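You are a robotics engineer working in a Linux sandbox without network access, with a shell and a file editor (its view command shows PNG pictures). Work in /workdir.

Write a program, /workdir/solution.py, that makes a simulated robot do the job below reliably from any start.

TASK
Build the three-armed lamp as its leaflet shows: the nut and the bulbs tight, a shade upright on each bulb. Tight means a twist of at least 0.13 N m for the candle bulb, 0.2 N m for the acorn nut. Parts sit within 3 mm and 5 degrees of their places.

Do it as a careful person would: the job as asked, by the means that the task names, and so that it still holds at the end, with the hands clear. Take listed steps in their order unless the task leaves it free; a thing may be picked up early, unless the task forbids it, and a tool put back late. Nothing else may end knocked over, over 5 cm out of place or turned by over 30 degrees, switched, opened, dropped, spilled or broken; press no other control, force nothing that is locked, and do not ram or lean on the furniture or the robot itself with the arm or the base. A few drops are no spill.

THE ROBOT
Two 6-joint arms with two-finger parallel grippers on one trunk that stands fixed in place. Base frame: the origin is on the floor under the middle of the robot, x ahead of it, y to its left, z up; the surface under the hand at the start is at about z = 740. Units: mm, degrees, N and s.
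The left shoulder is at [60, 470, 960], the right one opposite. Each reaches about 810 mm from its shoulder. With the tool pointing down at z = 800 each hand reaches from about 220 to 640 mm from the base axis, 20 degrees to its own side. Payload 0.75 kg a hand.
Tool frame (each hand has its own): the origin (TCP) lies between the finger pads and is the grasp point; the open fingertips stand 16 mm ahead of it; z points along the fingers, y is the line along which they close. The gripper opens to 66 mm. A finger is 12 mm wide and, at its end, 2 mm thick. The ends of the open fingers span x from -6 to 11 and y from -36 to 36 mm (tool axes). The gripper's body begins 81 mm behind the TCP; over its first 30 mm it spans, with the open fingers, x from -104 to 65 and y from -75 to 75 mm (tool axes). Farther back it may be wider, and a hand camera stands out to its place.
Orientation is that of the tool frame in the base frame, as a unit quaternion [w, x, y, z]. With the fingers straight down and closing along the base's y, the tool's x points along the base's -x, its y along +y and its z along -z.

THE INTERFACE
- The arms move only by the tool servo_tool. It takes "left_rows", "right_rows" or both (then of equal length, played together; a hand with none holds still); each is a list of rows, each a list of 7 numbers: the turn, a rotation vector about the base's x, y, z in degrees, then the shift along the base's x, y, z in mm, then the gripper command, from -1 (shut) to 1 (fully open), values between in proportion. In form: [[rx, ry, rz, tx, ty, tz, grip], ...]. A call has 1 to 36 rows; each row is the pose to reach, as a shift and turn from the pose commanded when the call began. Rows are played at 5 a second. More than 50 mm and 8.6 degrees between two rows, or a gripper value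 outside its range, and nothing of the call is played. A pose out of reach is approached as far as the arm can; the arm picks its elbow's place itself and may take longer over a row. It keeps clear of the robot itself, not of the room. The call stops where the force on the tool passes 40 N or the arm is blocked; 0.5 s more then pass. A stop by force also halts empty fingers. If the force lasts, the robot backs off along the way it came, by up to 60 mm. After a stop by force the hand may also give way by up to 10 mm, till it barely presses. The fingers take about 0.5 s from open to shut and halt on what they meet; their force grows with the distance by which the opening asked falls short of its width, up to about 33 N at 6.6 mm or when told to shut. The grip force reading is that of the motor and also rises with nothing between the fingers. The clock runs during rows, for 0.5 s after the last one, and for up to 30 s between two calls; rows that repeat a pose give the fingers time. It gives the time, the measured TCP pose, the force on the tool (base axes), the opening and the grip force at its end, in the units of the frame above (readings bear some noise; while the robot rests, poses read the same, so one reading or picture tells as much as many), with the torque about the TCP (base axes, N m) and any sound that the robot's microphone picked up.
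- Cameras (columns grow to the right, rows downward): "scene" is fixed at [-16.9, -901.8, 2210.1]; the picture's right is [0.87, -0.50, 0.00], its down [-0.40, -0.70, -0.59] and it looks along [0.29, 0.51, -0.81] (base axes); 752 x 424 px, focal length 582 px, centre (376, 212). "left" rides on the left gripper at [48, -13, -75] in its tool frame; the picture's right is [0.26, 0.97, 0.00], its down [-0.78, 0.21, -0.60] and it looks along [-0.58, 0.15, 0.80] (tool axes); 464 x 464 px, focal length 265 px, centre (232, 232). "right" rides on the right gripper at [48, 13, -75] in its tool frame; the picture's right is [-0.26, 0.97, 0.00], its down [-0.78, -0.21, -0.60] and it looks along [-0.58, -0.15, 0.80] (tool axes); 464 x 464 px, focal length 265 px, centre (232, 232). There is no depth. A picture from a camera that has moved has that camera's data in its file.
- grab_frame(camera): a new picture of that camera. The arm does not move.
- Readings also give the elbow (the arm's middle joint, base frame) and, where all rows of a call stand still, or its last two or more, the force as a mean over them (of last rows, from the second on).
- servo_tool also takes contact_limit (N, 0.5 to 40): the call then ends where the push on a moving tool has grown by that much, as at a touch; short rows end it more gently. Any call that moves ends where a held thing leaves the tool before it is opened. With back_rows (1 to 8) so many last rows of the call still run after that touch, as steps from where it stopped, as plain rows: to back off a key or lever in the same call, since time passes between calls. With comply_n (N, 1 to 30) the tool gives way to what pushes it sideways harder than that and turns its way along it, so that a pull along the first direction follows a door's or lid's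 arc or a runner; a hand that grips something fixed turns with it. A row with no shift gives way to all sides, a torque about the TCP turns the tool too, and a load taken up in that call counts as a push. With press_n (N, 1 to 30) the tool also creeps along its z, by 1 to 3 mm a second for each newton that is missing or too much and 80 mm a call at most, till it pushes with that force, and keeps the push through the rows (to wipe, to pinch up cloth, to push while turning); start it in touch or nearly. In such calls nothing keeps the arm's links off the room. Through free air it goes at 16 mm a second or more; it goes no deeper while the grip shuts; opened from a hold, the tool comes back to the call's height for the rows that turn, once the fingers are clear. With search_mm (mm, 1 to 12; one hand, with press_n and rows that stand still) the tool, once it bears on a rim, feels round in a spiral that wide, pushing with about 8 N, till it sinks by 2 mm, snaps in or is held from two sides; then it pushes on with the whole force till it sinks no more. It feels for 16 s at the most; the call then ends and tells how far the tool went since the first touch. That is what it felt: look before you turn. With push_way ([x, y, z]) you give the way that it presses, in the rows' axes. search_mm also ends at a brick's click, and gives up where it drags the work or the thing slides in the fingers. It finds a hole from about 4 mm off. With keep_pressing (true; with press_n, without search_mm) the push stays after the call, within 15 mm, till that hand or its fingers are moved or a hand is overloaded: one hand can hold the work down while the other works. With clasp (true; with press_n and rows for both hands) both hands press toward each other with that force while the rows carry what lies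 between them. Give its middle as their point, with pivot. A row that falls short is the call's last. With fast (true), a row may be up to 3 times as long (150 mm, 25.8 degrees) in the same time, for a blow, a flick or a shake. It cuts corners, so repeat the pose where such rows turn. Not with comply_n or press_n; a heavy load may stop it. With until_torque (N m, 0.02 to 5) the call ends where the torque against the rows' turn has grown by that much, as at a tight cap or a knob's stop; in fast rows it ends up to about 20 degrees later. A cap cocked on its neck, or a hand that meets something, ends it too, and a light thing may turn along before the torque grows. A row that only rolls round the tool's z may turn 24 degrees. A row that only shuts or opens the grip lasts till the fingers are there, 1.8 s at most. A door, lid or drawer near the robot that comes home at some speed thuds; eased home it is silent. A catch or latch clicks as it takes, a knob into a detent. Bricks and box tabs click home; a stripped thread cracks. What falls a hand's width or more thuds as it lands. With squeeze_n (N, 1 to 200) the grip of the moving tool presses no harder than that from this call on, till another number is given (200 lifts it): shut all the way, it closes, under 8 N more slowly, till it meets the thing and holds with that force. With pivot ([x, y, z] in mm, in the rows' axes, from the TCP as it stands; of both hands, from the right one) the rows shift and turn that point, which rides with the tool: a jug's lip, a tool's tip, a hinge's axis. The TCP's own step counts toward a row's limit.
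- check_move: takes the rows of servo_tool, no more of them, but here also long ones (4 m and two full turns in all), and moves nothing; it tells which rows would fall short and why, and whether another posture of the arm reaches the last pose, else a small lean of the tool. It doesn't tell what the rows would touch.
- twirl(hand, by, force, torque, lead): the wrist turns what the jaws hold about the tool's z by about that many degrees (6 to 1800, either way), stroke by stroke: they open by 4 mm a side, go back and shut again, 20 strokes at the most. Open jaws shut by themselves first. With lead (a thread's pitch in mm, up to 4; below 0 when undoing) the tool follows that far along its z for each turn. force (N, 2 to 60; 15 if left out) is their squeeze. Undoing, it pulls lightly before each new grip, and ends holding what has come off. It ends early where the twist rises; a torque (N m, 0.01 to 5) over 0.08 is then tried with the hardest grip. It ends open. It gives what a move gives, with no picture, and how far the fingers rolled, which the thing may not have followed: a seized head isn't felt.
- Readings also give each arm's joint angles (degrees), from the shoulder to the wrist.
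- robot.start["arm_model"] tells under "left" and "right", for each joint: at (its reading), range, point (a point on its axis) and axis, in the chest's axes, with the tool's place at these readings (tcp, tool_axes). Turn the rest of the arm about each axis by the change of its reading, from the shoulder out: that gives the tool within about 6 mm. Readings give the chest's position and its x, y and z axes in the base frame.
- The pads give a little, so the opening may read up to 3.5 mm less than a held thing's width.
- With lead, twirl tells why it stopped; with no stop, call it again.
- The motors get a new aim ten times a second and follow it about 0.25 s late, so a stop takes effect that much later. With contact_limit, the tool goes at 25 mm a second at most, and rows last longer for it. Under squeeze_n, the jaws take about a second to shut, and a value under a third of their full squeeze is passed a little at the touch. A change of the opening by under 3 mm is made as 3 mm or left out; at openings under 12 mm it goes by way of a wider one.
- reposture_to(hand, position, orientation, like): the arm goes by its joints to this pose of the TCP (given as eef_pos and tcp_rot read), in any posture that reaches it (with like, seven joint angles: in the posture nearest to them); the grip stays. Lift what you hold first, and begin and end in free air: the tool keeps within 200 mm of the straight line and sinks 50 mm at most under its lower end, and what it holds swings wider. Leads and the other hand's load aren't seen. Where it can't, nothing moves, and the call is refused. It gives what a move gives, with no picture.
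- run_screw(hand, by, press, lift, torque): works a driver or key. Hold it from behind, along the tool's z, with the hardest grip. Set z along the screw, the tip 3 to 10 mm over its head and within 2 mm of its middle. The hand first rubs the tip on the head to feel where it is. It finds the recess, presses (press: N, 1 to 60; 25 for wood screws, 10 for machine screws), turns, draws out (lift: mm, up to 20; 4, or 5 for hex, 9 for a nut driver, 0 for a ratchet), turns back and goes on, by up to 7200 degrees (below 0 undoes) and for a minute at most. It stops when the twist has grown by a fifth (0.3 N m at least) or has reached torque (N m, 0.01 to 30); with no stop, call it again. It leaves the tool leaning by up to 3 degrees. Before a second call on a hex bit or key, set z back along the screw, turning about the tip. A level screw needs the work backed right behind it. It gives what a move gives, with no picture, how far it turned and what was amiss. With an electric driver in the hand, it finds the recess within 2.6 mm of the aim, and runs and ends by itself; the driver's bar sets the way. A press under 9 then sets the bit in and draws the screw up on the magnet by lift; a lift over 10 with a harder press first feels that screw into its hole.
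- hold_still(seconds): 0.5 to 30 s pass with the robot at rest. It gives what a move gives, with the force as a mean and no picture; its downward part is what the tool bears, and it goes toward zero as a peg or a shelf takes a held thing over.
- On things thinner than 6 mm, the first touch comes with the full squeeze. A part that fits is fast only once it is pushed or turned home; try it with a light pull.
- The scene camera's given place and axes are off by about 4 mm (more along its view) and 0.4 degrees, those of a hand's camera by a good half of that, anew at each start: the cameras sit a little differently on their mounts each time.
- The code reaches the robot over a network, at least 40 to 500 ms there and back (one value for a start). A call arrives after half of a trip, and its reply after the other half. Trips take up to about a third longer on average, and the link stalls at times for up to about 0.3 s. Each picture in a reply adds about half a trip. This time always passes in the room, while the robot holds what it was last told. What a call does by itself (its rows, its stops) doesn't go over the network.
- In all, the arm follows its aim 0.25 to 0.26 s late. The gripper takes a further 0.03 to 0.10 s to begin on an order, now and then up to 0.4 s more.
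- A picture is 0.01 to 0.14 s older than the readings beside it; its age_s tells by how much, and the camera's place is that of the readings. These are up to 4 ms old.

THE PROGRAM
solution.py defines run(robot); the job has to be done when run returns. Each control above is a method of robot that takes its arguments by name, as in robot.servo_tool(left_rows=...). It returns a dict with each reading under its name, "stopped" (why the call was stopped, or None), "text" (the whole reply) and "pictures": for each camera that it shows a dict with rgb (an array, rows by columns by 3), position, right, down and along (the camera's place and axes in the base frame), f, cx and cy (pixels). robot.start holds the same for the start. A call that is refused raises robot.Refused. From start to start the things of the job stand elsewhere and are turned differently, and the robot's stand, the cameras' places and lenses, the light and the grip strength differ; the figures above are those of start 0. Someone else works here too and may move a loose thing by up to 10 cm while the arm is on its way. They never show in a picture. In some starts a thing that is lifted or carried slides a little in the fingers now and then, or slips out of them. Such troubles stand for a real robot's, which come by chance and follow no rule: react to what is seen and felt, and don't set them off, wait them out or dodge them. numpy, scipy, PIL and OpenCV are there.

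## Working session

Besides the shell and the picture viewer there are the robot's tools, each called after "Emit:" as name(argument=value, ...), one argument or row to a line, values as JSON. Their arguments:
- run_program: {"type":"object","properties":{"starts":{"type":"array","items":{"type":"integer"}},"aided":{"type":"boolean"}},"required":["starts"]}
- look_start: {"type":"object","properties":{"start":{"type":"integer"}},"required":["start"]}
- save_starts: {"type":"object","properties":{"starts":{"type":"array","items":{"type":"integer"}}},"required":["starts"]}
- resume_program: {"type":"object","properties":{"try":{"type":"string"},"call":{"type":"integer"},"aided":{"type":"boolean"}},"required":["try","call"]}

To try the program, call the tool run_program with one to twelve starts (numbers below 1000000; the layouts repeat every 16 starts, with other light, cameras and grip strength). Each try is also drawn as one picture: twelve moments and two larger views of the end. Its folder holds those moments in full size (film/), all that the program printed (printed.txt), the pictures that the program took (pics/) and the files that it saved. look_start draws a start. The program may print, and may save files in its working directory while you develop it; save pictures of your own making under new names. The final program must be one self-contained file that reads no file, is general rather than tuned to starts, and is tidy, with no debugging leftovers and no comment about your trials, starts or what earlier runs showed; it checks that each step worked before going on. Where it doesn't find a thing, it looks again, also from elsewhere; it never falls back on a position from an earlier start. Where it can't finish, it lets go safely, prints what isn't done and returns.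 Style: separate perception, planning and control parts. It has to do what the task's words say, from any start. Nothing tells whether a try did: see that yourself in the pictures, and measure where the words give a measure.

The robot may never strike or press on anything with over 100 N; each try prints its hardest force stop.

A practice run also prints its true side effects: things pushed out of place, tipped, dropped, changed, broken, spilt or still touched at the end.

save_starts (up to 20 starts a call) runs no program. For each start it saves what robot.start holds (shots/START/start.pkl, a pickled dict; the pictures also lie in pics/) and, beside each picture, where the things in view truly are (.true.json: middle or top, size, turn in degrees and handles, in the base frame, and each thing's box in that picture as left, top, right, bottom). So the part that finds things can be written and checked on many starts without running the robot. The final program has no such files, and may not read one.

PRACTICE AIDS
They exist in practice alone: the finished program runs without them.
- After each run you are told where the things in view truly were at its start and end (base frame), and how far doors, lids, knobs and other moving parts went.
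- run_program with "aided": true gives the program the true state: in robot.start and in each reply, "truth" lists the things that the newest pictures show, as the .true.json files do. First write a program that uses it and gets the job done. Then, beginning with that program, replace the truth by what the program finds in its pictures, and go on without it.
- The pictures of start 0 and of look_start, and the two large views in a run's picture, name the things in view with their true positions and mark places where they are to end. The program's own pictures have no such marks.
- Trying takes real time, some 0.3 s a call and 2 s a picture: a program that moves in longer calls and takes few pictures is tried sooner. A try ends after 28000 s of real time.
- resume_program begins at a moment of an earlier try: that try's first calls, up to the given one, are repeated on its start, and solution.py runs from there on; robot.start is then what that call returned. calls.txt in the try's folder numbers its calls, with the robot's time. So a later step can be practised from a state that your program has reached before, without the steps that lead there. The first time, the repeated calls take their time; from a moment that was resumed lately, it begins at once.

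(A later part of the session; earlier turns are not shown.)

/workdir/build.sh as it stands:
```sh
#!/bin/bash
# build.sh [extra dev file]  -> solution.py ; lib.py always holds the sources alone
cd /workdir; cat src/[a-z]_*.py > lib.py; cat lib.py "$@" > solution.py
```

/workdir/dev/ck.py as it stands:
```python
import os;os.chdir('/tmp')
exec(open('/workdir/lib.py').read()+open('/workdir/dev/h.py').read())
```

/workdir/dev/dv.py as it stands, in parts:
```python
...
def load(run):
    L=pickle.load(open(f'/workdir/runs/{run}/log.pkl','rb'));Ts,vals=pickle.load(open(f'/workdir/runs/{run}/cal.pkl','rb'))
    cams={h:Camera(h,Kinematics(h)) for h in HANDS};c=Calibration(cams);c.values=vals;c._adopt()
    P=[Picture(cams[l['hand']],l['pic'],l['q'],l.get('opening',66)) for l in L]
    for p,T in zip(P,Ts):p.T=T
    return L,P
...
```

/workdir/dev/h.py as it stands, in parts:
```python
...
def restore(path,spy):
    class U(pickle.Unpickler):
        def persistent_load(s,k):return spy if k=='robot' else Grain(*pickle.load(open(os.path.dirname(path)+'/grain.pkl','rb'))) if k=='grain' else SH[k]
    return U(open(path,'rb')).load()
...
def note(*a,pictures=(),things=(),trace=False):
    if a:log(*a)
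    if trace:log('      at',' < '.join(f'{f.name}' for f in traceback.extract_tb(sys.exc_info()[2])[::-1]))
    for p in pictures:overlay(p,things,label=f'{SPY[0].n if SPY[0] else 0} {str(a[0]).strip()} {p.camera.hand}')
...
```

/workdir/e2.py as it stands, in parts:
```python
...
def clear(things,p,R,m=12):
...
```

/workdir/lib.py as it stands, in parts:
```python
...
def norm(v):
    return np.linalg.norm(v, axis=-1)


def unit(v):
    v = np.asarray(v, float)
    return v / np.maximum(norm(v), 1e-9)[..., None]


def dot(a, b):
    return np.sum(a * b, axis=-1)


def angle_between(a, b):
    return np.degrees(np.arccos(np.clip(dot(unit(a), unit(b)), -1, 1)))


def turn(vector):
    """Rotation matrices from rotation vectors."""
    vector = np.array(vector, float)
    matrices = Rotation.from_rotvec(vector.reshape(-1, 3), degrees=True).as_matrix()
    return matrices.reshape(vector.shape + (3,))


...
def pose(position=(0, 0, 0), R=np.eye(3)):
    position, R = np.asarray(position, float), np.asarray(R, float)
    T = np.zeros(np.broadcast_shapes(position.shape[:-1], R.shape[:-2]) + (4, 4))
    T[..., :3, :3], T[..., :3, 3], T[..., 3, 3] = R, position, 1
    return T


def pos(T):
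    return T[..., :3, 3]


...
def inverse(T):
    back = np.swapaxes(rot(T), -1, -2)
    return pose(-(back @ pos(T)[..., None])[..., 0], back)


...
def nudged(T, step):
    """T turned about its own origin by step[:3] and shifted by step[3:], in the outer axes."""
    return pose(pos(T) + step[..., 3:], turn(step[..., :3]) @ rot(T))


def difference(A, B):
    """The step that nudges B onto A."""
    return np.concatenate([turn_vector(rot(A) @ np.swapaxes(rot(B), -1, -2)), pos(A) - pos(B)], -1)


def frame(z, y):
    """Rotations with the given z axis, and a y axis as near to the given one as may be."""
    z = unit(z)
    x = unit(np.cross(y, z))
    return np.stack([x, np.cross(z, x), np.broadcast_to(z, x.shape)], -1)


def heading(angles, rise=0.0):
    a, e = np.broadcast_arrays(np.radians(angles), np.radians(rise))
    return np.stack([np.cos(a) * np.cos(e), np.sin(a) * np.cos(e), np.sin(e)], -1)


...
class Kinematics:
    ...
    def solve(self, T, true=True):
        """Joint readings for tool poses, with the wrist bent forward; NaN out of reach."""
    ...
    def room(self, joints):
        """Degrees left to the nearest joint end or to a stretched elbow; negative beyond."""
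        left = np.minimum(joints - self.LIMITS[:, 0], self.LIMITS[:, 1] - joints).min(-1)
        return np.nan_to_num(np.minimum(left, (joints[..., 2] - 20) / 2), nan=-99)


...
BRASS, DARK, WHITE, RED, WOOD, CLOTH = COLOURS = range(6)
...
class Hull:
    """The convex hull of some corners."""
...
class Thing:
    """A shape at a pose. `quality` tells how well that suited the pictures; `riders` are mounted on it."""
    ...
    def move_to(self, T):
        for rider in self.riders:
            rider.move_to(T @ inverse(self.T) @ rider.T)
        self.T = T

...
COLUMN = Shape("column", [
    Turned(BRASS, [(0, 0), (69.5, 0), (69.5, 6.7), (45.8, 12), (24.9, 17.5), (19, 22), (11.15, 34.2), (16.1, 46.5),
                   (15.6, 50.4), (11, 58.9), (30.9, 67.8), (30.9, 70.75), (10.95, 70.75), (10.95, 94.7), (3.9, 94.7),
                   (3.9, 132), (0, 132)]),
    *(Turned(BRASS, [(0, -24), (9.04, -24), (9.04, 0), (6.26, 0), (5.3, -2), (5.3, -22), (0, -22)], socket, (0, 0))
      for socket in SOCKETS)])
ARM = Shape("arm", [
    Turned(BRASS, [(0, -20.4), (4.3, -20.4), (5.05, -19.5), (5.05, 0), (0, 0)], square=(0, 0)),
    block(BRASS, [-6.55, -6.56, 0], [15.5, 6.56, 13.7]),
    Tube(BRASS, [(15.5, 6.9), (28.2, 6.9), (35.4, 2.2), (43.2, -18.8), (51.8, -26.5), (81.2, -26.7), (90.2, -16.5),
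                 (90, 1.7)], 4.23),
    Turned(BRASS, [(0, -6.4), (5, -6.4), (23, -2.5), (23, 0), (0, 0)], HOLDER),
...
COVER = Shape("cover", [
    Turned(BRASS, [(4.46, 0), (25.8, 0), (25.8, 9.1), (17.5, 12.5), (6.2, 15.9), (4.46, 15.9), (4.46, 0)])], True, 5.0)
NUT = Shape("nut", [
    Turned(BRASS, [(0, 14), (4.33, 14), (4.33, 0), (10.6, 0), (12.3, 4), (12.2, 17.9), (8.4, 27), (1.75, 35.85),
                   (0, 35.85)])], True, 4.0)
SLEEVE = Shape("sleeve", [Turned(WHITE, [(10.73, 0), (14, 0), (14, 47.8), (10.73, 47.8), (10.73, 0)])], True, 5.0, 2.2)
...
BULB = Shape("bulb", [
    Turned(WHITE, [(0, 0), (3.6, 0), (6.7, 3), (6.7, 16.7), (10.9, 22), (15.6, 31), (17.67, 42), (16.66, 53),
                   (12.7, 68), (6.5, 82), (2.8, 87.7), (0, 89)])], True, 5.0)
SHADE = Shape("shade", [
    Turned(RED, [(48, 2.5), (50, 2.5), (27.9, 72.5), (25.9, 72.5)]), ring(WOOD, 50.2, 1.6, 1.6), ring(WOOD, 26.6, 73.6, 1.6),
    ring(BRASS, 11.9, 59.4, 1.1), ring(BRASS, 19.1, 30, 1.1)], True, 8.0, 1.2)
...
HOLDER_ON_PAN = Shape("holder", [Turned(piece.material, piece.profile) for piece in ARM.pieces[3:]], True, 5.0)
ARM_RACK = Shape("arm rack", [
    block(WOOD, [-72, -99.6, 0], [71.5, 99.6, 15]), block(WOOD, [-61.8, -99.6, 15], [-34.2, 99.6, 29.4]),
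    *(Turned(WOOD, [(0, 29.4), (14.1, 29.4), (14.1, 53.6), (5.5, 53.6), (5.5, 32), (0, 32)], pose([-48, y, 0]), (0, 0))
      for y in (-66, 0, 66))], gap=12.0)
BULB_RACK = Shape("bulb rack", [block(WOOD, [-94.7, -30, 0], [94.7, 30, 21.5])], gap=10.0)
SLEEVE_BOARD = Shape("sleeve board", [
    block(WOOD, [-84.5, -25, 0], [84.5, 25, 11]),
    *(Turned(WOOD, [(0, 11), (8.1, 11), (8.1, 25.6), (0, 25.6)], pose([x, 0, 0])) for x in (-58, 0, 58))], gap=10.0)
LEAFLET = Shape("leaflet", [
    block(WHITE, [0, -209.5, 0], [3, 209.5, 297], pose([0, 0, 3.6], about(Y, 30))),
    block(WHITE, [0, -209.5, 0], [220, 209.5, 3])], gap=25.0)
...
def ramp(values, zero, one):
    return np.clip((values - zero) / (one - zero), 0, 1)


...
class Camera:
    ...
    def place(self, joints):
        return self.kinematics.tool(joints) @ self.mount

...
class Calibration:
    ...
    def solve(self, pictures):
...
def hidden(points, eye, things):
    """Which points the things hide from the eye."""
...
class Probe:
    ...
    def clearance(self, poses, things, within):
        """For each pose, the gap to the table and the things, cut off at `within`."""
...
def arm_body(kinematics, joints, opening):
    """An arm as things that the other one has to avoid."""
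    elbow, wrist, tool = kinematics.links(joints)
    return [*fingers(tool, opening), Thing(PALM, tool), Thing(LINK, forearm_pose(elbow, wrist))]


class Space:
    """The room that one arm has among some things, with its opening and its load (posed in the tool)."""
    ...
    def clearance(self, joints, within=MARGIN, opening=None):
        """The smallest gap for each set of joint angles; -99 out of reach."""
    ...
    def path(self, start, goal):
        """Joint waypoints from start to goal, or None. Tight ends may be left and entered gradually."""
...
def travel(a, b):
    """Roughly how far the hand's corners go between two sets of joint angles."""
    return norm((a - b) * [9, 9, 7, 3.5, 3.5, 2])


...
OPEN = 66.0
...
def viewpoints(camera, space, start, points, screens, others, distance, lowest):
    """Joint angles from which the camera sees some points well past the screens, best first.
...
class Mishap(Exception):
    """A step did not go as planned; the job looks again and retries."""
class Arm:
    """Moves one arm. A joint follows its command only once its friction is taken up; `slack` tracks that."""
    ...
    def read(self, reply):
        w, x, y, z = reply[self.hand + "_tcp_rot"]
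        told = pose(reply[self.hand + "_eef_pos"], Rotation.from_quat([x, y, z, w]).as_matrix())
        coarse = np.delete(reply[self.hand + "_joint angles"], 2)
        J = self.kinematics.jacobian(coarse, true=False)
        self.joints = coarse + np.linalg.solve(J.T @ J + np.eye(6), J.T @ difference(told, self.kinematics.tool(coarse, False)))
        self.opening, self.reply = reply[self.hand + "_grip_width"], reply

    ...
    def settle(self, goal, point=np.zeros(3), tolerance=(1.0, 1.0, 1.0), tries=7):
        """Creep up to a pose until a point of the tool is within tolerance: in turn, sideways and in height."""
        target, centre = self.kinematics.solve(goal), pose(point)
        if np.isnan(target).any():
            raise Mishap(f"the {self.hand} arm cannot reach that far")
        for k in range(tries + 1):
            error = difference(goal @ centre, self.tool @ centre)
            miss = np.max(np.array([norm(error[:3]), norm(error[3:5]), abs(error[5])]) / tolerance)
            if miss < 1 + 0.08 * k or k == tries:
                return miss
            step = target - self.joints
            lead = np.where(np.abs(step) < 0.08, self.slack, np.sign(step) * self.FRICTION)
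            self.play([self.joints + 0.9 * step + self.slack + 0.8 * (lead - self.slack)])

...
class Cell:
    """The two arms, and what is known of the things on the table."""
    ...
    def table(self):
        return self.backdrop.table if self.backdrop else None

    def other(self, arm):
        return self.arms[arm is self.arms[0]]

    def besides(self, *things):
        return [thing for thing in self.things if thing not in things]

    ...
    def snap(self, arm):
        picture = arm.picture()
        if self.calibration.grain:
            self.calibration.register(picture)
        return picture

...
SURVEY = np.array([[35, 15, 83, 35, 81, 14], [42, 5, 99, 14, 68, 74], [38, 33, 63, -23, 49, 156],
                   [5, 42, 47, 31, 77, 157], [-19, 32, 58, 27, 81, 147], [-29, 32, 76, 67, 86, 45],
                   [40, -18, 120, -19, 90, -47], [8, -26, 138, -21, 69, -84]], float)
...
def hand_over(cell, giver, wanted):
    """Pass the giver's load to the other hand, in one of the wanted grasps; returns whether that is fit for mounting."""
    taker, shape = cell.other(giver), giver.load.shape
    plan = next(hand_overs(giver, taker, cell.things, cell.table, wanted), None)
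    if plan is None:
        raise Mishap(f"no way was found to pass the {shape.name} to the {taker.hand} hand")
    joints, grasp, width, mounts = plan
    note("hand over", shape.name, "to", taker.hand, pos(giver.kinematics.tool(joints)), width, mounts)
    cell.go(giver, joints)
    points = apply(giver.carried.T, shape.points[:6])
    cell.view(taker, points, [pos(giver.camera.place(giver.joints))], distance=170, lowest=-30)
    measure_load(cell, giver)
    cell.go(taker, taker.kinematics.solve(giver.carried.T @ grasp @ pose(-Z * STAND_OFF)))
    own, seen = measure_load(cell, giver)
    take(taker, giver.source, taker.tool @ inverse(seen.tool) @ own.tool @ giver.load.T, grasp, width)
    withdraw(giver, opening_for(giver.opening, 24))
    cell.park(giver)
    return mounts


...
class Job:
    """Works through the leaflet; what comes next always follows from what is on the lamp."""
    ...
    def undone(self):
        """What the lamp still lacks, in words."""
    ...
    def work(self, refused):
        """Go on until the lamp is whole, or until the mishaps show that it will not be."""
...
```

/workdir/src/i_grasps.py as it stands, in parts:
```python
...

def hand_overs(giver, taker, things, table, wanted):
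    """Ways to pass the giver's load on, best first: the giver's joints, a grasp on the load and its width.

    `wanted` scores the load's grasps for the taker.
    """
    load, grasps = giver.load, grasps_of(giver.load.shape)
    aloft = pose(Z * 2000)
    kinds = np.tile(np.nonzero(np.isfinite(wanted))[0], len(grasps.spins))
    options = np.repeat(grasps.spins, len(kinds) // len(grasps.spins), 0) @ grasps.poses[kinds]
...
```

```bash
cd /workdir && for s in 1 2 4 13 14 15; do echo "=== $s"; cut -c1-700 runs/022_start$s/log.txt; done; ls runs/022_start1
```

```text
=== 1
  36 calibration [[ 1.2  0.1 -0.2 -2.9 -1.  -0.7  0.3  0.1 -0.   0.9  1.4  1.4]
 [ 0.7  0.3 -0.5 -2.2 -0.2  3.9 -0.1  0.1  0.  -1.3  0.5  0.1]]
  36 stock [('column', [509.0, 13.0, 806.0], 0.82), ('shade', [492.0, -288.0, 778.0], 0.64), ('shade', [544.0, -444.0, 778.0], 0.61), ('shade', [646.0, -168.0, 778.0], 0.61), ('arm rack', [584.0, 312.0, 767.0], 0.68), ('bulb rack', [388.0, 341.0, 751.0], 0.9), ('sleeve board', [373.0, -186.0, 753.0], 0.91), ('arm', [583.0, 318.0, 806.0], 0.73), ('arm', [531.0, 183.0, 784.0], 0.62), ('cover', [362.0, 70.0, 748.0], 0.89), ('bulb', [314.0, 361.0, 758.0], 0.74), ('bulb', [389.0, 503.0, 758.0], 0.7), ('bulb', [426.0, 173.0, 758.0], 0.64), ('sleeve', [319.0, -237.0, 764.0], 0.71), ('sleeve', [467.0, -121.0, 764.0], 0.7), ('sleeve', [367.0, -339.0, 762.0], 0.56), ('nut', [647.0, 126.0, 753.0], 0.71
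  43 look at [720. 468. 750.] 3
  49 look at [788. 424. 770.] 3
  55 look at [ 367.1  -338.55  762.35] 3
  55 stock [('arm', [764.0, 445.0, 755.0], 0.59), ('cover', [362.0, 71.0, 748.0], 0.88), ('bulb', [314.0, 361.0, 758.0], 0.73), ('bulb', [389.0, 503.0, 758.0], 0.69), ('bulb', [426.0, 173.0, 758.0], 0.64), ('sleeve', [467.0, -121.0, 764.0], 0.71), ('sleeve', [319.0, -236.0, 764.0], 0.65), ('sleeve', [368.0, -338.0, 764.0], 0.55), ('nut', [647.0, 126.0, 753.0], 0.73)]
  55 ---- mark clock 137.5 cpu 48 mem 542
  55 END clock 137.5 cpu 48
=== 2
  37 calibration [[ 0.1 -0.   0.   0.4 -0.1 -1.4  0.1 -0.3 -0.   1.8  0.3 -0.4]
 [-0.5 -0.1  0.1  0.8  0.8 -2.8  0.3  0.1 -0.  -2.3 -1.5 -1.7]]
  37 stock [('column', [518.0, 11.0, 806.0], 0.81), ('shade', [563.0, -374.0, 778.0], 0.61), ('shade', [351.0, -26.0, 779.0], 0.61), ('shade', [305.0, -436.0, 779.0], 0.59), ('arm rack', [457.0, 283.0, 767.0], 0.59), ('bulb rack', [284.0, 290.0, 751.0], 0.81), ('sleeve board', [268.0, -235.0, 753.0], 0.9), ('arm', [457.0, 289.0, 806.0], 0.77), ('arm', [391.0, 281.0, 806.0], 0.72), ('cover', [215.0, 12.0, 748.0], 0.88), ('bulb', [464.0, 158.0, 757.0], 0.8), ('bulb', [368.0, 126.0, 758.0], 0.78), ('bulb', [293.0, 467.0, 757.0], 0.74), ('sleeve', [345.0, -149.0, 764.0], 0.91), ('sleeve', [356.0, -228.0, 764.0], 0.89), ('sleeve', [414.0, -371.0, 764.0], 0.85), ('nut', [412.0, -172.0, 753.0], 0.7
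  45 look at [476. 360. 786.] 3
  51 look at [512. 440. 750.] 3
  51 stock [('arm', [488.0, 396.0, 762.0], 0.71), ('cover', [216.0, 11.0, 748.0], 0.85), ('bulb', [464.0, 158.0, 758.0], 0.79), ('bulb', [368.0, 126.0, 758.0], 0.78), ('bulb', [293.0, 467.0, 757.0], 0.76), ('sleeve', [345.0, -149.0, 764.0], 0.9), ('sleeve', [356.0, -228.0, 764.0], 0.89), ('sleeve', [414.0, -371.0, 764.0], 0.82), ('nut', [412.0, -172.0, 753.0], 0.72)]
  51 ---- mark clock 140.8 cpu 50 mem 542
  51 END clock 140.8 cpu 50
=== 4
  36 calibration [[-0.9  0.3 -0.3  0.7  3.5 -1.3  0.1  0.1 -0.   0.8  2.1  0. ]
 [ 0.5  0.   0.1  0.3 -0.2  2.2 -0.1  0.3  0.   1.1  0.8  2.9]]
  36 stock [('column', [414.0, 53.0, 806.0], 0.87), ('shade', [470.0, -103.0, 778.0], 0.63), ('shade', [391.0, -236.0, 778.0], 0.63), ('shade', [612.0, -296.0, 778.0], 0.61), ('arm rack', [467.0, 316.0, 767.0], 0.74), ('bulb rack', [276.0, 340.0, 751.0], 0.82), ('sleeve board', [268.0, -184.0, 753.0], 0.89), ('arm', [383.0, 428.0, 755.0], 0.71), ('arm', [494.0, 185.0, 784.0], 0.7), ('arm', [621.0, 305.0, 763.0], 0.69), ('cover', [301.0, 64.0, 748.0], 0.91), ('bulb', [215.0, 82.0, 758.0], 0.82), ('bulb', [555.0, 105.0, 757.0], 0.78), ('bulb', [309.0, 167.0, 757.0], 0.76), ('sleeve', [487.0, -220.0, 764.0], 0.82), ('sleeve', [291.0, -348.0, 764.0], 0.82), ('sleeve', [213.0, -239.0, 764.0], 0.7
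  36 ---- mark clock 59.7 cpu 27 mem 543
  36 END clock 59.7 cpu 27
=== 13
  38 calibration [[-0.6 -0.   0.1 -0.6  1.1 -2.4 -0.  -0.2  0.  -0.   0.6  2.5]
 [ 2.6  0.3 -0.6 -5.1 -1.9 -1.1  0.2  0.1  0.1 -0.6 -4.8  0.2]]
  38 stock [('column', [565.0, -114.0, 806.0], 0.83), ('shade', [616.0, -289.0, 779.0], 0.59), ('shade', [493.0, -324.0, 778.0], 0.59), ('shade', [626.0, -513.0, 779.0], 0.58), ('arm rack', [566.0, 233.0, 767.0], 0.72), ('bulb rack', [383.0, 244.0, 751.0], 0.84), ('sleeve board', [366.0, -335.0, 753.0], 0.79), ('arm', [462.0, 285.0, 767.0], 0.73), ('arm', [533.0, 94.0, 784.0], 0.71), ('arm', [663.0, 238.0, 800.0], 0.7), ('cover', [315.0, 79.0, 748.0], 0.93), ('bulb', [491.0, 364.0, 757.0], 0.85), ('bulb', [354.0, -50.0, 757.0], 0.84), ('bulb', [642.0, 82.0, 758.0], 0.8), ('sleeve', [329.0, -130.0, 764.0], 0.88), ('sleeve', [394.0, 60.0, 764.0], 0.87), ('sleeve', [384.0, -261.0, 764.0], 0.86)
  38 ---- mark clock 74.3 cpu 29 mem 542
  38 END clock 74.3 cpu 29
=== 14
  36 calibration [[ 0.4  0.   0.   0.  -0.2  1.3 -0.3  0.3 -0.   1.9  0.5 -2.9]
 [-0.7 -0.1  0.2  0.6  2.4  3.1 -0.  -0.2  0.1 -1.7 -1.7  1.2]]
  36 stock [('column', [569.0, -39.0, 806.0], 0.82), ('shade', [423.0, -302.0, 778.0], 0.57), ('shade', [557.0, -227.0, 778.0], 0.53), ('shade', [639.0, -414.0, 778.0], 0.52), ('arm rack', [513.0, 259.0, 767.0], 0.72), ('bulb rack', [327.0, 315.0, 751.0], 0.83), ('sleeve board', [309.0, -223.0, 753.0], 0.83), ('arm', [594.0, 322.0, 765.0], 0.71), ('arm', [335.0, 462.0, 784.0], 0.69), ('arm', [476.0, 168.0, 764.0], 0.59), ('cover', [302.0, -76.0, 748.0], 0.89), ('bulb', [295.0, 64.0, 757.0], 0.83), ('bulb', [533.0, 421.0, 757.0], 0.82), ('bulb', [407.0, 56.0, 757.0], 0.8), ('sleeve', [263.0, -218.0, 764.0], 0.84), ('sleeve', [416.0, -190.0, 764.0], 0.8),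 ('sleeve', [387.0, -412.0, 764.0], 0.8
  42 look at [475.57 168.5  763.9 ] 3
  42 stock [('arm', [476.0, 168.0, 764.0], 0.66)]
  42 ---- mark clock 99.5 cpu 36 mem 543
  42 END clock 99.5 cpu 36
=== 15
  34 calibration [[ 1.2  0.   0.2 -3.1 -2.4 -2.6 -0.   0.   0.1  0.4 -1.3 -0.2]
 [-0.8  0.3 -0.4  1.8  0.2  1.2  0.1  0.   0.   3.5  0.5 -4.2]]
  34 stock [('column', [528.0, 113.0, 806.0], 0.81), ('shade', [463.0, -213.0, 778.0], 0.59), ('shade', [598.0, -64.0, 779.0], 0.56), ('shade', [742.0, -365.0, 778.0], 0.53), ('arm rack', [572.0, 335.0, 767.0], 0.74), ('bulb rack', [391.0, 392.0, 751.0], 0.91), ('sleeve board', [358.0, -91.0, 753.0], 0.89), ('arm', [542.0, 361.0, 771.0], 0.68), ('arm', [670.0, 319.0, 763.0], 0.67), ('arm', [362.0, 168.0, 759.0], 0.6), ('cover', [359.0, 158.0, 748.0], 0.87), ('bulb', [679.0, 503.0, 757.0], 0.86), ('bulb', [312.0, 424.0, 757.0], 0.81), ('bulb', [536.0, 501.0, 757.0], 0.81), ('sleeve', [396.0, 15.0, 764.0], 0.9), ('sleeve', [482.0, -333.0, 764.0], 0.87), ('sleeve', [365.0, -265.0, 764.0], 0.81)
  34 ---- mark clock 62.6 cpu 24 mem 543
  34 END clock 62.6 cpu 24
55.ck
calls.pkl
calls.txt
film
film.png
grain.pkl
log.txt
pics
printed.txt
solution.py
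```

```bash
cd /workdir && cat dev/det.py par.sh; ls runs/006_start0; free -m; nproc
```

```text
from dev.dv import *
NAMES={'column':'lamp column','arm':'lamp arm','cover':'column cover','nut':'acorn nut','sleeve':'candle sleeve','bulb':'candle bulb','shade':'small red shade'}
ORDER=[(LEAFLET,1),(COLUMN,1),(SHADE,3),(ARM_RACK,1),(BULB_RACK,1),(SLEEVE_BOARD,1),(ARM,3),(COVER,1),(BULB,3),(SLEEVE,3),(NUT,1)]
SH={s.name:s for s,_ in ORDER}
def things_of(r):return [Thing(SH[n],T) for n,T in pickle.load(open(f'/workdir/runs/{r}/things.pkl','rb'))]
if __name__=='__main__':
  for r in sys.argv[1:]:
    L,P=load(r);t=time.time();BD=Backdrop(P);known=take_stock(P,BD,[BD.leaflet]);tr=truth_of(int(r.split('start')[1]));out=[]
    for sh,n in ORDER[1:]:
        f=[k for k in known if k.shape is sh];s=sh.name[:3]+':'
        for th in f:
            c=[x['centre'] for x in tr if x['name']==NAMES.get(sh.name,sh.name)];d=min([norm(np.array(x)-th.middle) for x in c],default=-1)
            s+=f' {th.quality:.2f}'+(f'/{d:.0f}!' if d>15 else '')
        out.append(s+(' MISSING' if len(f)<n else ''))
    print(r[9:],f'{time.time()-t:.0f}s',' '.join(out),'left',np.round(Votes(P,BD,known).leftovers(3)).tolist(),flush=True)
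    pickle.dump([(k.shape.name,k.T) for k in known],open(f'runs/{r}/things.pkl','wb'))
#!/bin/bash
# par.sh module : run a dev module on the 12 survey runs in two processes
export OMP_NUM_THREADS=1 OPENBLAS_NUM_THREADS=1; python -m dev.$1 006_start{0,1,2,3,5,6} > /tmp/a 2>&1 & python -m dev.$1 006_start{7,8,9,10,11,12} >/tmp/b 2>&1; wait; cat /tmp/a /tmp/b
cal.pkl
calls.txt
film
film.png
log.pkl
pics
printed.txt
probe.txt
scene.pkl
solution.py
table.pkl
things.pkl
               total        used        free      shared  buff/cache   available
Mem:            3984         339        3541          13         324        3645
Swap:              0           0           0
2
```

```bash
cd /workdir && ./build.sh dev/h.py && cat > dev/mklay.py <<'EOF'
exec(open('/workdir/dev/ck.py').read())
L={}
for n in range(16):
    if n in (1,2,4,13,14,15):
        import glob
        f=glob.glob(f'/workdir/runs/022_start{n}/*.ck')[0];job=restore(f,None)
        L[n]=([(t.shape.name,t.T) for t in job.cell.things],job.cell.table.hull.points)
    else:
        tb=pickle.load(open(f'/workdir/runs/006_start{n}/table.pkl','rb'))
        L[n]=(pickle.load(open(f'/workdir/runs/006_start{n}/things.pkl','rb')),tb.hull.points if hasattr(tb,'hull') else tb)
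    print(n,len(L[n][0]),np.shape(L[n][1]))
pickle.dump(L,open('/workdir/dev/layouts.pkl','wb'))
EOF
python dev/mklay.py
cat > dev/dry.py <<'EOF'
"""dry run of the planning: python dev/dry.py layouts..."""
import os,sys,pickle,time,traceback,types
os.chdir('/tmp')
exec(open('/workdir/lib.py').read())
np.set_printoptions(precision=1,suppress=True,linewidth=220)
SH={s.name:s for s in (LEAFLET,COLUMN,SHADE,ARM_RACK,BULB_RACK,SLEEVE_BOARD,ARM,COVER,BULB,SLEEVE,NUT,HOLDER_ON_PAN)}
LAY=pickle.load(open('/workdir/dev/layouts.pkl','rb'));START=pickle.load(open('/workdir/shots/0/start.pkl','rb'))
V=int(os.environ.get('V',0));OUT=[];JOB=[None];STAT={}
def log(*a):
    s=' '.join(str(round(float(x),1) if isinstance(x,(float,np.floating)) else x) for x in a)
    if V:print(s,flush=True)
def note(*a,pictures=(),things=(),trace=False):
    k=str(a[0]).strip()
    if k in('fetch','hand over','haul','MISHAP','tighten') or V>1:log(*a)
    if k=='fetch':OUT.append(a[1][:2]+a[3][0].upper()+(f'({a[5].max():.0f})' if a[5].max()<-3 else ''))
    if k=='hand over':OUT[-1]+='>'
    if k=='haul':OUT.append('H'+a[1][0].upper())
    if k=='MISHAP':OUT.append(f'[{a[1]}]')
    if trace:log('      at',' < '.join(f'{f.name}' for f in traceback.extract_tb(sys.exc_info()[2])[::-1]))
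def mark(job):pass
def _follow(s,w,pace=1.0):
    STAT['travel']+=sum(travel(a,b) for a,b in zip([s.joints,*w],w));s.joints=np.array(w[-1])
def _slide(s,goal,pace=0.4,**o):
    start=s.tool;dense=s.kinematics.solve(nudged(start,np.linspace(0,1,20)[:,None]*difference(goal,start)))
    if not np.abs(np.diff(dense,axis=0)).max()<20:raise Mishap(f"the {s.hand} arm cannot go straight there")
    if s.kinematics.room(dense).min()<-0.5:OUT.append(f'[room {s.kinematics.room(dense).min():.1f} in {sys._getframe(2).f_code.co_name}]')
    c=JOB[0].cell;g=Space(s.kinematics,c.things+c.other(s).body,s.opening).clearance(dense).min()
    if g<0.3:OUT.append(f'[gap {g:.1f} in {sys._getframe(2).f_code.co_name}]');log(OUT[-1])
    s.joints=dense[-1]
def _settle(s,goal,*a,**k):
    q=s.kinematics.solve(goal)
    if np.isnan(q).any():raise Mishap('cannot reach')
    s.joints=q;return 0.5
def _open(s,o):s.opening=float(o)
W=[0]
def _shut(s,f):s.opening=W[0]
def _press(s,f,rows=5,**o):
    if TARGET[0] is not None:s.joints=s.kinematics.solve(TARGET[0]@inverse(s.load.T))
def _haul(s,tools,f):s.joints=s.kinematics.solve(tools[-1])
def _roll(s,by,step=22,**o):s.joints=s.joints+np.eye(6)[5]*by*s.kinematics.signs[5]
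Arm.follow,Arm.slide,Arm.settle,Arm.open_to,Arm.shut,Arm.press,Arm.haul,Arm.roll=_follow,_slide,_settle,_open,_shut,_press,_haul,_roll
Arm.pin=lambda s:None;Arm.twist=0.0
def _snap(c,arm):STAT['pics']+=1;return types.SimpleNamespace(tool=arm.tool,T=arm.camera.place(arm.joints),camera=arm.camera)
Cell.snap=_snap;Cell.refit=lambda *a,**k:True
_view=Cell.view
def view(c,*a,**k):
    r=_view(c,*a,**k)
    if not r:OUT.append(f'[no view in {sys._getframe(1).f_code.co_name}]')
    return r
Cell.view=view
def measure_load(cell,arm):return [cell.snap(arm),cell.snap(cell.other(arm))]
_shut_on=shut_on
def shut_on(arm,tool,width,force):W[0]=float(width);_shut_on(arm,tool,width,force)
TARGET=[None];_lower=lower
def lower(cell,arm,step,anchor,seat,target):
    TARGET[0]=target
    try:return _lower(cell,arm,step,anchor,seat,target)
    finally:TARGET[0]=None
def verify(t,*a):return Thing(t.shape,t.T)
def stroke(arm,thread,idle):return 0.3
def look_again(cell):cell.wary=False;cell.spots=[]
_put=put_down
def put_down(cell,arm,goal):
    t=arm.source;_put(cell,arm,goal);t.move_to(goal);OUT[-1]+='v'
if 'review' in dir(Job):Job.review=lambda s:True
def make(n):
    job=Job(types.SimpleNamespace(start=START));c=job.cell;things,tb=LAY[n]
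    c.things=[Thing(SH[k],T) for k,T in things];c.backdrop=types.SimpleNamespace(table=Hull(CLOTH,tb))
    for a in c.arms:a.joints=SURVEY[-1].copy()
    JOB[0]=job;OUT.clear();STAT.update(travel=0,pics=0);return job
if __name__=='__main__':
  import io,contextlib
  for n in map(int,sys.argv[1:]):
    job=make(n);t=time.time()
    try:
        with contextlib.redirect_stdout(sys.stdout if V else io.StringIO()):job.work(KeyError)
    except Exception:traceback.print_exc()
    print(n,f'{time.time()-t:.0f}s',int(STAT['travel']/1000),'m',STAT['pics'],'pics',' '.join(OUT),'UNDONE' if job.undone() else '',job.undone() or '',flush=True)
EOF
export OMP_NUM_THREADS=1; V=1 timeout 500 python dev/dry.py 5
```

```text
0 19 (8, 3)
1 19 (8, 3)
2 19 (8, 3)
3 19 (8, 3)
4 19 (8, 3)
5 19 (8, 3)
6 19 (8, 3)
7 19 (8, 3)
8 19 (8, 3)
9 19 (8, 3)
10 19 (8, 3)
11 19 (8, 3)
12 19 (8, 3)
13 19 (8, 3)
14 19 (8, 3)
15 19 (8, 3)
haul right 18.1 [462.9  77.2 740.1] [350.   30.  740.1] site [350.   30.  740.1] [  -0.    -0.     8.  -112.9  -47.2    0. ]
fetch arm [411.7 491.2 784.1] left scores [1.8 5.8 2.1] width 13.1 lean 4.0 tilt 0.0 [-0.2 -0.2]
fetch arm [567.1 320.5 805.7] left scores [1.8 2.1] width 13.1 lean 1.5 tilt 0.0 [-0.2 -0.2]
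fetch arm [505.1 343.4 805.5] left scores [1.8] width 13.1 lean 1.5 tilt 0.0 [-0.2 -0.2]
fetch cover [ 439.7 -146.1  747.5] right scores [2.7] width 51.6 lean 0.3 tilt 0.0 [2.7 2.7]
fetch nut [442.8 -67.8 753. ] right scores [2.8] width 24.5 lean 15.4 tilt 75.0 [4.  3.9]
tighten nut left left 8.0 [0. 0. 8.]
fetch sleeve [ 565.9 -274.2  764.6] right scores [5.7 0.7 5.7] width 28 lean 0.3 tilt 0.0 [1.7 1.7]
fetch sleeve [ 386.7 -324.2  764.3] right scores [5.4 0.7] width 28 lean 14.6 tilt 15.0 [1.7 1.5]
fetch sleeve [614.   20.2 764.2] left scores [0.7] width 28 lean 45.0 tilt 45.0 [1.7 0.8]
fetch bulb [313.3 304.7 757.4] left scores [ 1.6 -3.5  1.8] width 35.3 lean 27.5 tilt 75.0 [4. 4.]
tighten bulb left left 7.5 [0.  0.  7.5]
fetch bulb [361.  192.9 757.4] left scores [ 1.6 -3.5] width 35.3 lean 12.6 tilt 90.0 [4. 4.]
tighten bulb left left 7.5 [0.  0.  7.5]
fetch bulb [625.7 160.7 757.5] left scores [-3.5] width 35.3 lean 32.9 tilt 135.0 [3.6 4. ]
hand over bulb to right [ 463.3  -18.5 1046.4] 35.3 True
tighten bulb right left 7.5 [0.  0.  7.5]
fetch shade [ 476.7 -249.9  778.5] right scores [2.6 4.7 2.6] width 6.5 lean 17.4 tilt 17.5 [0.9 0.9]
fetch shade [ 679.2 -345.1  778.3] right scores [2.6 2.6] width 6.5 lean 33.0 tilt 33.0 [0.9 0.2]
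fetch shade [ 606.3 -152.8  778.5] right scores [-1.4] width 6.5 lean 46.5 tilt 46.5 [ 0.9 -0.8]
5 24s 36 m 150 pics HR arL [no view in line_up] arL [no view in line_up] arL [no view in line_up] coR [no view in line_up] nuR [no view in tighten] slR [no view in line_up] slR slL buL buL buL(-4)> [no view in tighten] shR [no view in line_up] shR shR  
```

```bash
cd /workdir && cat > dry.sh <<'EOF'
#!/bin/bash
export OMP_NUM_THREADS=1 OPENBLAS_NUM_THREADS=1; cd /workdir
python dev/dry.py 0 1 2 3 4 5 6 7 > /tmp/a 2>&1 & python dev/dry.py 8 9 10 11 12 13 14 15 >/tmp/b 2>&1; wait; cat /tmp/a /tmp/b
EOF
chmod +x dry.sh; time ./dry.sh | sed 's/no view in/nv/g'
```

```text
0 11s 11 m 37 pics coRv buLv HL arL [nv line_up] arL [nv line_up] arL(-4) [no way was found to pass the arm to the right hand]v arL [no way was found to pass the arm to the right hand]v arL [no way was found to pass the arm to the right hand]v arL [no way was found to pass the arm to the right hand]v arL [no way was found to pass the arm to the right hand]v arL(-3) [no way was found to pass the arm to the right hand] UNDONE ['1 x arm', '1 x cover', '1 x nut', '3 x sleeve', '3 x bulb', '3 x shade']
1 9s 11 m 46 pics coLv HL arL [nv line_up] arL [nv line_up] arL(-9)> [nv line_up] coL [nv line_up] [no grasp was found for the nut] [no grasp was found for the nut] [no grasp was found for the nut] [no grasp was found for the nut] [no grasp was found for the nut] [no grasp was found for the nut] UNDONE ['1 x nut', '3 x sleeve', '3 x bulb', '3 x shade']
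2 85s 42 m 158 pics shRv HR arL [nv line_up] arL arL(-6)> [nv line_up] coL nuR slR [nv line_up] slR [nv line_up] slR buL [nv tighten] buL buL [no way was found for the left arm]v buL [no way was found for the left arm]v buL shR [nv line_up] shR [no way was found for the right arm]v shR shR [nv line_up]  
3 49s 12 m 36 pics arRv arLv HL arR [no way was found for the right arm]v arR [no way was found for the right arm]v arR [no way was found for the right arm]v arR [no way was found for the right arm]v arL [nv line_up] arR [no way was found for the right arm]v arR [no way was found for the right arm]v arR [no way was found to pass the arm to the left hand]v arR [no way was found to pass the arm to the left hand]v arR [no way was found to pass the arm to the left hand]v arR [no way was found to pass the arm to the left hand] UNDONE ['2 x arm', '1 x cover', '1 x nut', '3 x sleeve', '3 x bulb', '3 x shade']
4 10s 2 m 3 pics coLv buL(-10) [no way was found to pass the bulb to the right hand] [no place was found to put the bulb down] [no place was found to put the bulb down] [no place was found to put the bulb down] [no place was found to put the bulb down] [no place was found to put the bulb down] UNDONE ['3 x arm', '1 x cover', '1 x nut', '3 x sleeve', '3 x bulb', '3 x shade']
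5 33s 36 m 150 pics HR arL [nv line_up] arL [nv line_up] arL [nv line_up] coR [nv line_up] nuR [nv tighten] slR [nv line_up] slR slL buL buL buL(-4)> [nv tighten] shR [nv line_up] shR shR  
6 37s 42 m 156 pics slLv nuRv HL arL [nv line_up] arL arL(-5)> coL [nv line_up] nuR [nv tighten] slR [nv line_up] slL [nv line_up] slL [nv line_up] buL [nv tighten] buL [nv tighten] buL [nv tighten] shR [nv line_up] shR shR(-6) [no way was found to pass the shade to the left hand]v shR(-4) [no way was found to pass the shade to the left hand]v shR(-4) [no way was found to pass the shade to the left hand]v shR(-4) [no way was found to pass the shade to the left hand]v shR(-4) [no way was found to pass the shade to the left hand]v shR(-4) [no way was found to pass the shade to the left hand] UNDONE ['1 x shade']
7 10s 3 m 5 pics arLv coLv buL(-4) [no way was found to pass the bulb to the right hand] [no place was found to put the bulb down] [no place was found to put the bulb down] [no place was found to put the bulb down] [no place was found to put the bulb down] [no place was found to put the bulb down] UNDONE ['3 x arm', '1 x cover', '1 x nut', '3 x sleeve', '3 x bulb', '3 x shade']
8 48s 8 m 35 pics nuRv HL arL [nv line_up] arL [nv line_up] arL [no way was found for the left arm]v arL [no way was found for the left arm]v arL [no way was found for the left arm]v arL [no way was found for the left arm]v arL [no way was found for the left arm]v arL [no way was found for the left arm] UNDONE ['1 x arm', '1 x cover', '1 x nut', '3 x sleeve', '3 x bulb', '3 x shade']
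9 120s 47 m 166 pics arRv coLv buLv HR arR [nv line_up] arL(-7)> [nv line_up] arL(-7)> [nv line_up] coL nuL(-4)> slR slR [nv line_up] slL [nv line_up] buL buL [nv line_up] buL shR [nv line_up] shR [nv line_up] shR [no way was found for the right arm]v shR [no way was found for the right arm]v shR [no way was found for the right arm]v shR [no way was found for the right arm]v shR [no way was found for the right arm]v shR [no way was found for the right arm] UNDONE ['1 x shade']
10 6s 0 m 1 pics arL [no way was found to pass the arm to the right hand] [no place was found to put the arm down] [no place was found to put the arm down] [no place was found to put the arm down] [no place was found to put the arm down] [no place was found to put the arm down] UNDONE ['3 x arm', '1 x cover', '1 x nut', '3 x sleeve', '3 x bulb', '3 x shade']
11 11s 11 m 39 pics coLv HL arL arL(-3)> [nv line_up] arL(-8) [no way was found to pass the arm to the right hand]v arL [no way was found to pass the arm to the right hand]v arL [no way was found to pass the arm to the right hand]v arL(-3) [no way was found to pass the arm to the right hand]v arL(-3) [no way was found to pass the arm to the right hand]v arL(-3) [no way was found to pass the arm to the right hand] UNDONE ['1 x arm', '1 x cover', '1 x nut', '3 x sleeve', '3 x bulb', '3 x shade']
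12 42s 41 m 148 pics slLv HR arL [nv line_up] arL [nv line_up] arL [nv line_up] coR [nv line_up] nuL slR [nv line_up] slL slR buL [nv tighten] buL buL shR [nv line_up] shR shR  
13 56s 12 m 32 pics buRv slLv nuRv HR arL [no way was found for the left arm]v arL [nv line_up] arL [no way was found to pass the arm to the right hand]v arL [no way was found for the left arm]v arL [no way was found for the left arm]v arL [no way was found for the left arm]v arL [no way was found for the left arm]v arL [no way was found for the left arm] UNDONE ['2 x arm', '1 x cover', '1 x nut', '3 x sleeve', '3 x bulb', '3 x shade']
14 79s 47 m 170 pics coRv buLv HR arL [nv line_up] arL(-3)> [nv line_up] arL(-5)> [gap -2.4 in withdraw] [nv line_up] coR [nv line_up] nuR slR [nv line_up] slR [nv line_up] slR buL buL [no way was found for the left arm]v buL buL(-3)> [nv line_up] [nv tighten] shR [nv line_up] shR shR [no way was found for the right arm]v shR [no way was found for the right arm]v shR [no way was found for the right arm]v shR  
15 9s 1 m 3 pics arLv coL(-6) [no way was found to pass the cover to the right hand] [no place was found to put the cover down] [no place was found to put the cover down] [no place was found to put the cover down] [no place was found to put the cover down] [no place was found to put the cover down] UNDONE ['3 x arm', '1 x cover', '1 x nut', '3 x sleeve', '3 x bulb', '3 x shade']
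real	6m11.820s
user	10m10.276s
sys	0m1.174s
```

```bash
cd /workdir && cat > /tmp/d1.py <<'EOF'
__name__='x';exec(open('/workdir/dev/dry.py').read())
def view(c,arm,points,eyes=(),ahead=(),subject=None,distance=150.0,lowest=12.0):
    other=c.other(arm)
    space = c.space(arm, [thing for joints in ahead for thing in arm_body(other.kinematics, joints, OPEN)])
    screens = c.besides(subject) + arm_body(other.kinematics, other.joints, other.opening)
    P=np.reshape(points,(-1,3));camera=arm.camera
    random, target = np.random.default_rng(2), P.mean(0)
    sights = -heading(random.uniform(0, 360, 1500), random.uniform(lowest, 75, 1500))
    E = target - sights * distance * random.uniform(0.9, 1.3, (1500, 1))
    aims = frame(sights, random.normal(size=(1500, 3)) * 0.7 - Z) @ turn([-10, 0, 0])
    joints = camera.kinematics.solve(pose(E, aims) @ inverse(camera.mount))
    rows = np.nonzero(camera.kinematics.room(joints) > 3)[0]
    g=space.clearance(joints[rows],30)
    v=viewpoints(arm.camera, space, arm.joints, P, screens, eyes, distance, lowest)
    print(arm.hand,target,'reach',len(rows),'clear',(g>26).sum(),(g>15).sum(),'views',len(v),[c.space(arm).path(arm.joints,q) is not None for q in v[:3]],'start gap',c.space(arm).clearance(arm.joints[None]))
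    return _view(c,arm,points,eyes,ahead,subject,distance,lowest)
Cell.view=view
job=make(5);job.work(KeyError)
EOF
OMP_NUM_THREADS=1 python /tmp/d1.py
```

```text
left [350.   30.  806.1] reach 729 clear 228 329 views 70 [True, True, True] start gap [22.]
right [350.   30.  806.1] reach 601 clear 274 365 views 70 [True, True, True] start gap [22.]
right [331.7  38.1 866.4] reach 621 clear 0 5 views 0 [] start gap [22.]
right [366.1  41.8 866.4] reach 577 clear 0 4 views 0 [] start gap [22.]
right [352.2  10.1 866.4] reach 666 clear 0 1 views 0 [] start gap [22.]
left [350.   30.  883.3] reach 776 clear 0 3 views 0 [] start gap [22.]
left [350.   30.  884.3] reach 776 clear 95 212 views 69 [True, True, True] start gap [22.]
right [350.  30. 891.] reach 619 clear 0 12 views 0 [] start gap [22.]
left [362.  -79.3 902.1] reach 509 clear 0 1 views 0 [] start gap [22.]
left [249.3  74.3 902.1] reach 936 clear 5 51 views 5 [True, True, True] start gap [22.]
right [438.7  95.  902.1] reach 378 clear 11 66 views 11 [True, True, True] start gap [22.]
right [249.3  74.3 902.1] reach 640 clear 28 123 views 19 [True, True, True] start gap [22.]
right [249.3  74.3 929. ] reach 612 clear 1 26 views 1 [True] start gap [22.]
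right [438.7  95.  902.1] reach 378 clear 13 63 views 13 [True, False, False] start gap [22.]
right [438.7  95.  929. ] reach 367 clear 2 12 views 2 [True, True] start gap [22.]
right [ 468.5  -22.1 1043.5] reach 491 clear 152 203 views 70 [True, True, True] start gap [22.]
left [362.  -79.3 902.1] reach 509 clear 3 14 views 3 [True, True, True] start gap [22.]
left [362.  -79.3 929. ] reach 499 clear 0 3 views 0 [] start gap [22.]
left [362.  -79.3 977.6] reach 485 clear 0 2 views 0 [] start gap [22.]
left [249.3  74.3 977.6] reach 883 clear 6 38 views 6 [True, True, True] start gap [22.]
left [438.7  95.  977.6] reach 678 clear 30 99 views 30 [True, True, True] start gap [22.]
```

```bash
cd /workdir && python - <<'EOF'
import re
s=open('src/i_grasps.py').read()
old=s[s.index("    random, target = np.random.default_rng(2)"):s.index("def hand_overs")]
new='''    random, target, count = np.random.default_rng(2), points.mean(0), 2500
    sights = -heading(random.uniform(0, 360, count), random.uniform(lowest, 75, count))
    eyes = target - sights * distance * random.uniform(0.9, 1.8, (count, 1))
    aims = frame(sights, random.normal(size=(count, 3)) * 0.7 - Z) @ turn(random.uniform([-20, -12, 0], [0, 12, 0], (count, 3)))
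    joints = camera.kinematics.solve(pose(eyes, aims) @ inverse(camera.mount))
    costs = travel(joints, start) / 400 + 4 * norm(eyes - target) / distance + ramp(camera.kinematics.room(joints), 10, 3)
    for other in others:
        costs += 4 * np.abs(dot(sights, unit(target - other))) ** 3
    rows = np.nonzero(camera.kinematics.room(joints) > 3)[0]
    rows = rows[np.argsort(costs[rows])]
    rows = rows[space.clearance(joints[rows]) > space.MARGIN - 1][:70]
    costs = costs[rows] + [9 * hidden(points, eye, screens).mean() for eye in eyes[rows]]
    return joints[rows[np.argsort(costs)]]


'''
open('src/i_grasps.py','w').write(s.replace(old,new))
EOF
./build.sh dev/h.py; cat > /tmp/d1.py <<'EOF'
__name__='x';exec(open('/workdir/dev/dry.py').read())
def view(c,arm,points,eyes=(),ahead=(),subject=None,distance=150.0,lowest=12.0):
    t=time.time();r=_view(c,arm,points,eyes,ahead,subject,distance,lowest);P=np.reshape(points,(-1,3));e=pos(arm.camera.place(arm.joints));o=c.other(arm)
    print(r,arm.hand,P.mean(0),'dist',norm(e-P.mean(0)).round(),'elev',90-angle_between(e-P.mean(0),Z).round(),'angle',[angle_between(e-P.mean(0),x-P.mean(0)).round() for x in eyes],hidden(P,e,c.besides(subject) + arm_body(o.kinematics, o.joints, o.opening)).mean(),round(time.time()-t,1))
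    return r
Cell.view=view
job=make(5);job.work(KeyError)
EOF
OMP_NUM_THREADS=1 python /tmp/d1.py | sed 's/np.float64//g'; V=1 OMP_NUM_THREADS=1 python dev/dry.py 0 | head -20
```

```text
True left [350.   30.  806.1] dist 176.0 elev 38.0 angle [(71.0)] 0.0 0.1
True right [350.   30.  806.1] dist 180.0 elev 32.0 angle [(64.0), (55.0)] 0.0 0.2
True right [331.7  38.1 866.4] dist 184.0 elev 25.0 angle [(87.0)] 0.0 0.5
True right [366.1  41.8 866.4] dist 183.0 elev 25.0 angle [(43.0)] 0.0 0.4
True right [352.2  10.1 866.4] dist 229.0 elev 23.0 angle [(85.0)] 0.0 0.5
True left [350.   30.  883.3] dist 225.0 elev 12.0 angle [(58.0)] 0.0 0.5
True left [350.   30.  884.3] dist 154.0 elev 29.0 angle [(111.0)] 0.0 0.4
True right [350.  30. 891.] dist 207.0 elev 25.0 angle [(55.0)] 0.0 0.5
True left [362.  -79.3 902.1] dist 219.0 elev 32.0 angle [(70.0)] 0.0 0.4
True left [249.3  74.3 902.1] dist 143.0 elev 22.0 angle [(57.0)] 0.0 0.6
True right [438.7  95.  902.1] dist 182.0 elev 39.0 angle [(100.0)] 0.0 0.2
True right [249.3  74.3 902.1] dist 146.0 elev 51.0 angle [(107.0)] 0.0 0.6
True right [249.3  74.3 929. ] dist 191.0 elev 26.0 angle [(48.0)] 0.0 0.6
True right [438.7  95.  902.1] dist 173.0 elev 58.0 angle [(116.0)] 0.0 0.2
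True right [438.7  95.  929. ] dist 199.0 elev 20.0 angle [(53.0)] 0.0 0.4
True right [ 468.5  -22.1 1043.5] dist 164.0 elev 9.0 angle [(100.0)] 0.0 0.6
True left [362.  -79.3 902.1] dist 186.0 elev 37.0 angle [(79.0)] 0.0 2.2
True left [362.  -79.3 929. ] dist 237.0 elev 16.0 angle [(71.0)] 0.0 0.4
True left [362.  -79.3 977.6] dist 210.0 elev 21.0 angle [(84.0)] 0.0 0.3
True left [249.3  74.3 977.6] dist 210.0 elev 16.0 angle [(78.0)] 0.0 0.6
True left [438.7  95.  977.6] dist 176.0 elev 14.0 angle [(85.0)] 0.0 0.3
fetch cover [387.2 -24.8 747.7] right scores [2.9] width 51.6 lean 0.6 tilt 0.0 [-inf  1.7]
fetch bulb [377.4  65.1 757.4] left scores [4.3] width 35.3 lean 6.0 tilt 105.0 [2.8 2.8]
haul left 18.1 [599.7 129.1 740.2] [360.   20.  740.2] site [360.   20.  740.2] [   0.    -0.   -32.  -239.7 -109.1    0. ]
fetch arm [521.5 469.1 783.9] left scores [ 1.8 -4.2  5.8] width 13.1 lean 4.0 tilt 0.0 [-0.2 -0.2]
fetch arm [567.9 322.3 805.4] left scores [ 1.8 -4.2] width 13.1 lean 1.5 tilt 0.0 [-0.2 -0.2]
fetch arm [676.2 359.  763.8] left scores [-4.1] width 20.7 lean 30.3 tilt 30.0 [-0.2 -0.2]
Trying again: no way was found to pass the arm to the right hand
MISHAP no way was found to pass the arm to the right hand
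      at hand_over < fetch < add_part < next_move < work
fetch arm [460. 520. 764.] left scores [-2.2] width 20.7 lean 3.6 tilt 60.0 [-0.2 -0.2]
Trying again: no way was found to pass the arm to the right hand
MISHAP no way was found to pass the arm to the right hand
      at hand_over < fetch < add_part < next_move < work
fetch arm [460. 520. 764.] left scores [-2.3] width 20.7 lean 17.1 tilt 60.0 [-0.2 -0.2]
Trying again: no way was found to pass the arm to the right hand
MISHAP no way was found to pass the arm to the right hand
      at hand_over < fetch < add_part < next_move < work
fetch arm [460. 520. 764.] left scores [-2.8] width 20.7 lean 35.6 tilt 30.0 [-0.2 -0.2]
Trying again: no way was found to pass the arm to the right hand
MISHAP no way was found to pass the arm to the right handTraceback (most recent call last):
  File "<string>", line 2612, in work
  File "<string>", line 2550, in next_move
  File "<string>", line 2524, in add_part
  File "<string>", line 2265, in fetch
  File "<string>", line 2228, in hand_over
Mishap: no way was found to pass the arm to the right hand

During handling of the above exception, another exception occurred:

Traceback (most recent call last):
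  File "/workdir/dev/dry.py", line 76, in <module>
    with contextlib.redirect_stdout(sys.stdout if V else io.StringIO()):job.work(KeyError)
                                                                        ~~~~~~~~^^^^^^^^^^
  File "<string>", line 2617, in work
  File "/workdir/dev/dry.py", line 19, in note
    if trace:log('      at',' < '.join(f'{f.name}' for f in traceback.extract_tb(sys.exc_info()[2])[::-1]))
             ~~~^^^^^^^^^^^^^^^^^^^^^^^^^^^^^^^^^^^^^^^^^^^^^^^^^^^^^^^^^^^^^^^^^^^^^^^^^^^^^^^^^^^^^^^^^^^
  File "/workdir/dev/dry.py", line 11, in log
    if V:print(s,flush=True)
         ~~~~~^^^^^^^^^^^^^^
BrokenPipeError: [Errno 32] Broken pipe
Traceback (most recent call last):
  File "/workdir/dev/dry.py", line 78, in <module>
    print(n,f'{time.time()-t:.0f}s',int(STAT['travel']/1000),'m',STAT['pics'],'pics',' '.join(OUT),'UNDONE' if job.undone() else '',job.undone() or '',flush=True)
    ~~~~~^^^^^^^^^^^^^^^^^^^^^^^^^^^^^^^^^^^^^^^^^^^^^^^^^^^^^^^^^^^^^^^^^^^^^^^^^^^^^^^^^^^^^^^^^^^^^^^^^^^^^^^^^^^^^^^^^^^^^^^^^^^^^^^^^^^^^^^^^^^^^^^^^^^^^^^^^
BrokenPipeError: [Errno 32] Broken pipe
Exception ignored on flushing sys.stdout:
BrokenPipeError: [Errno 32] Broken pipe
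```

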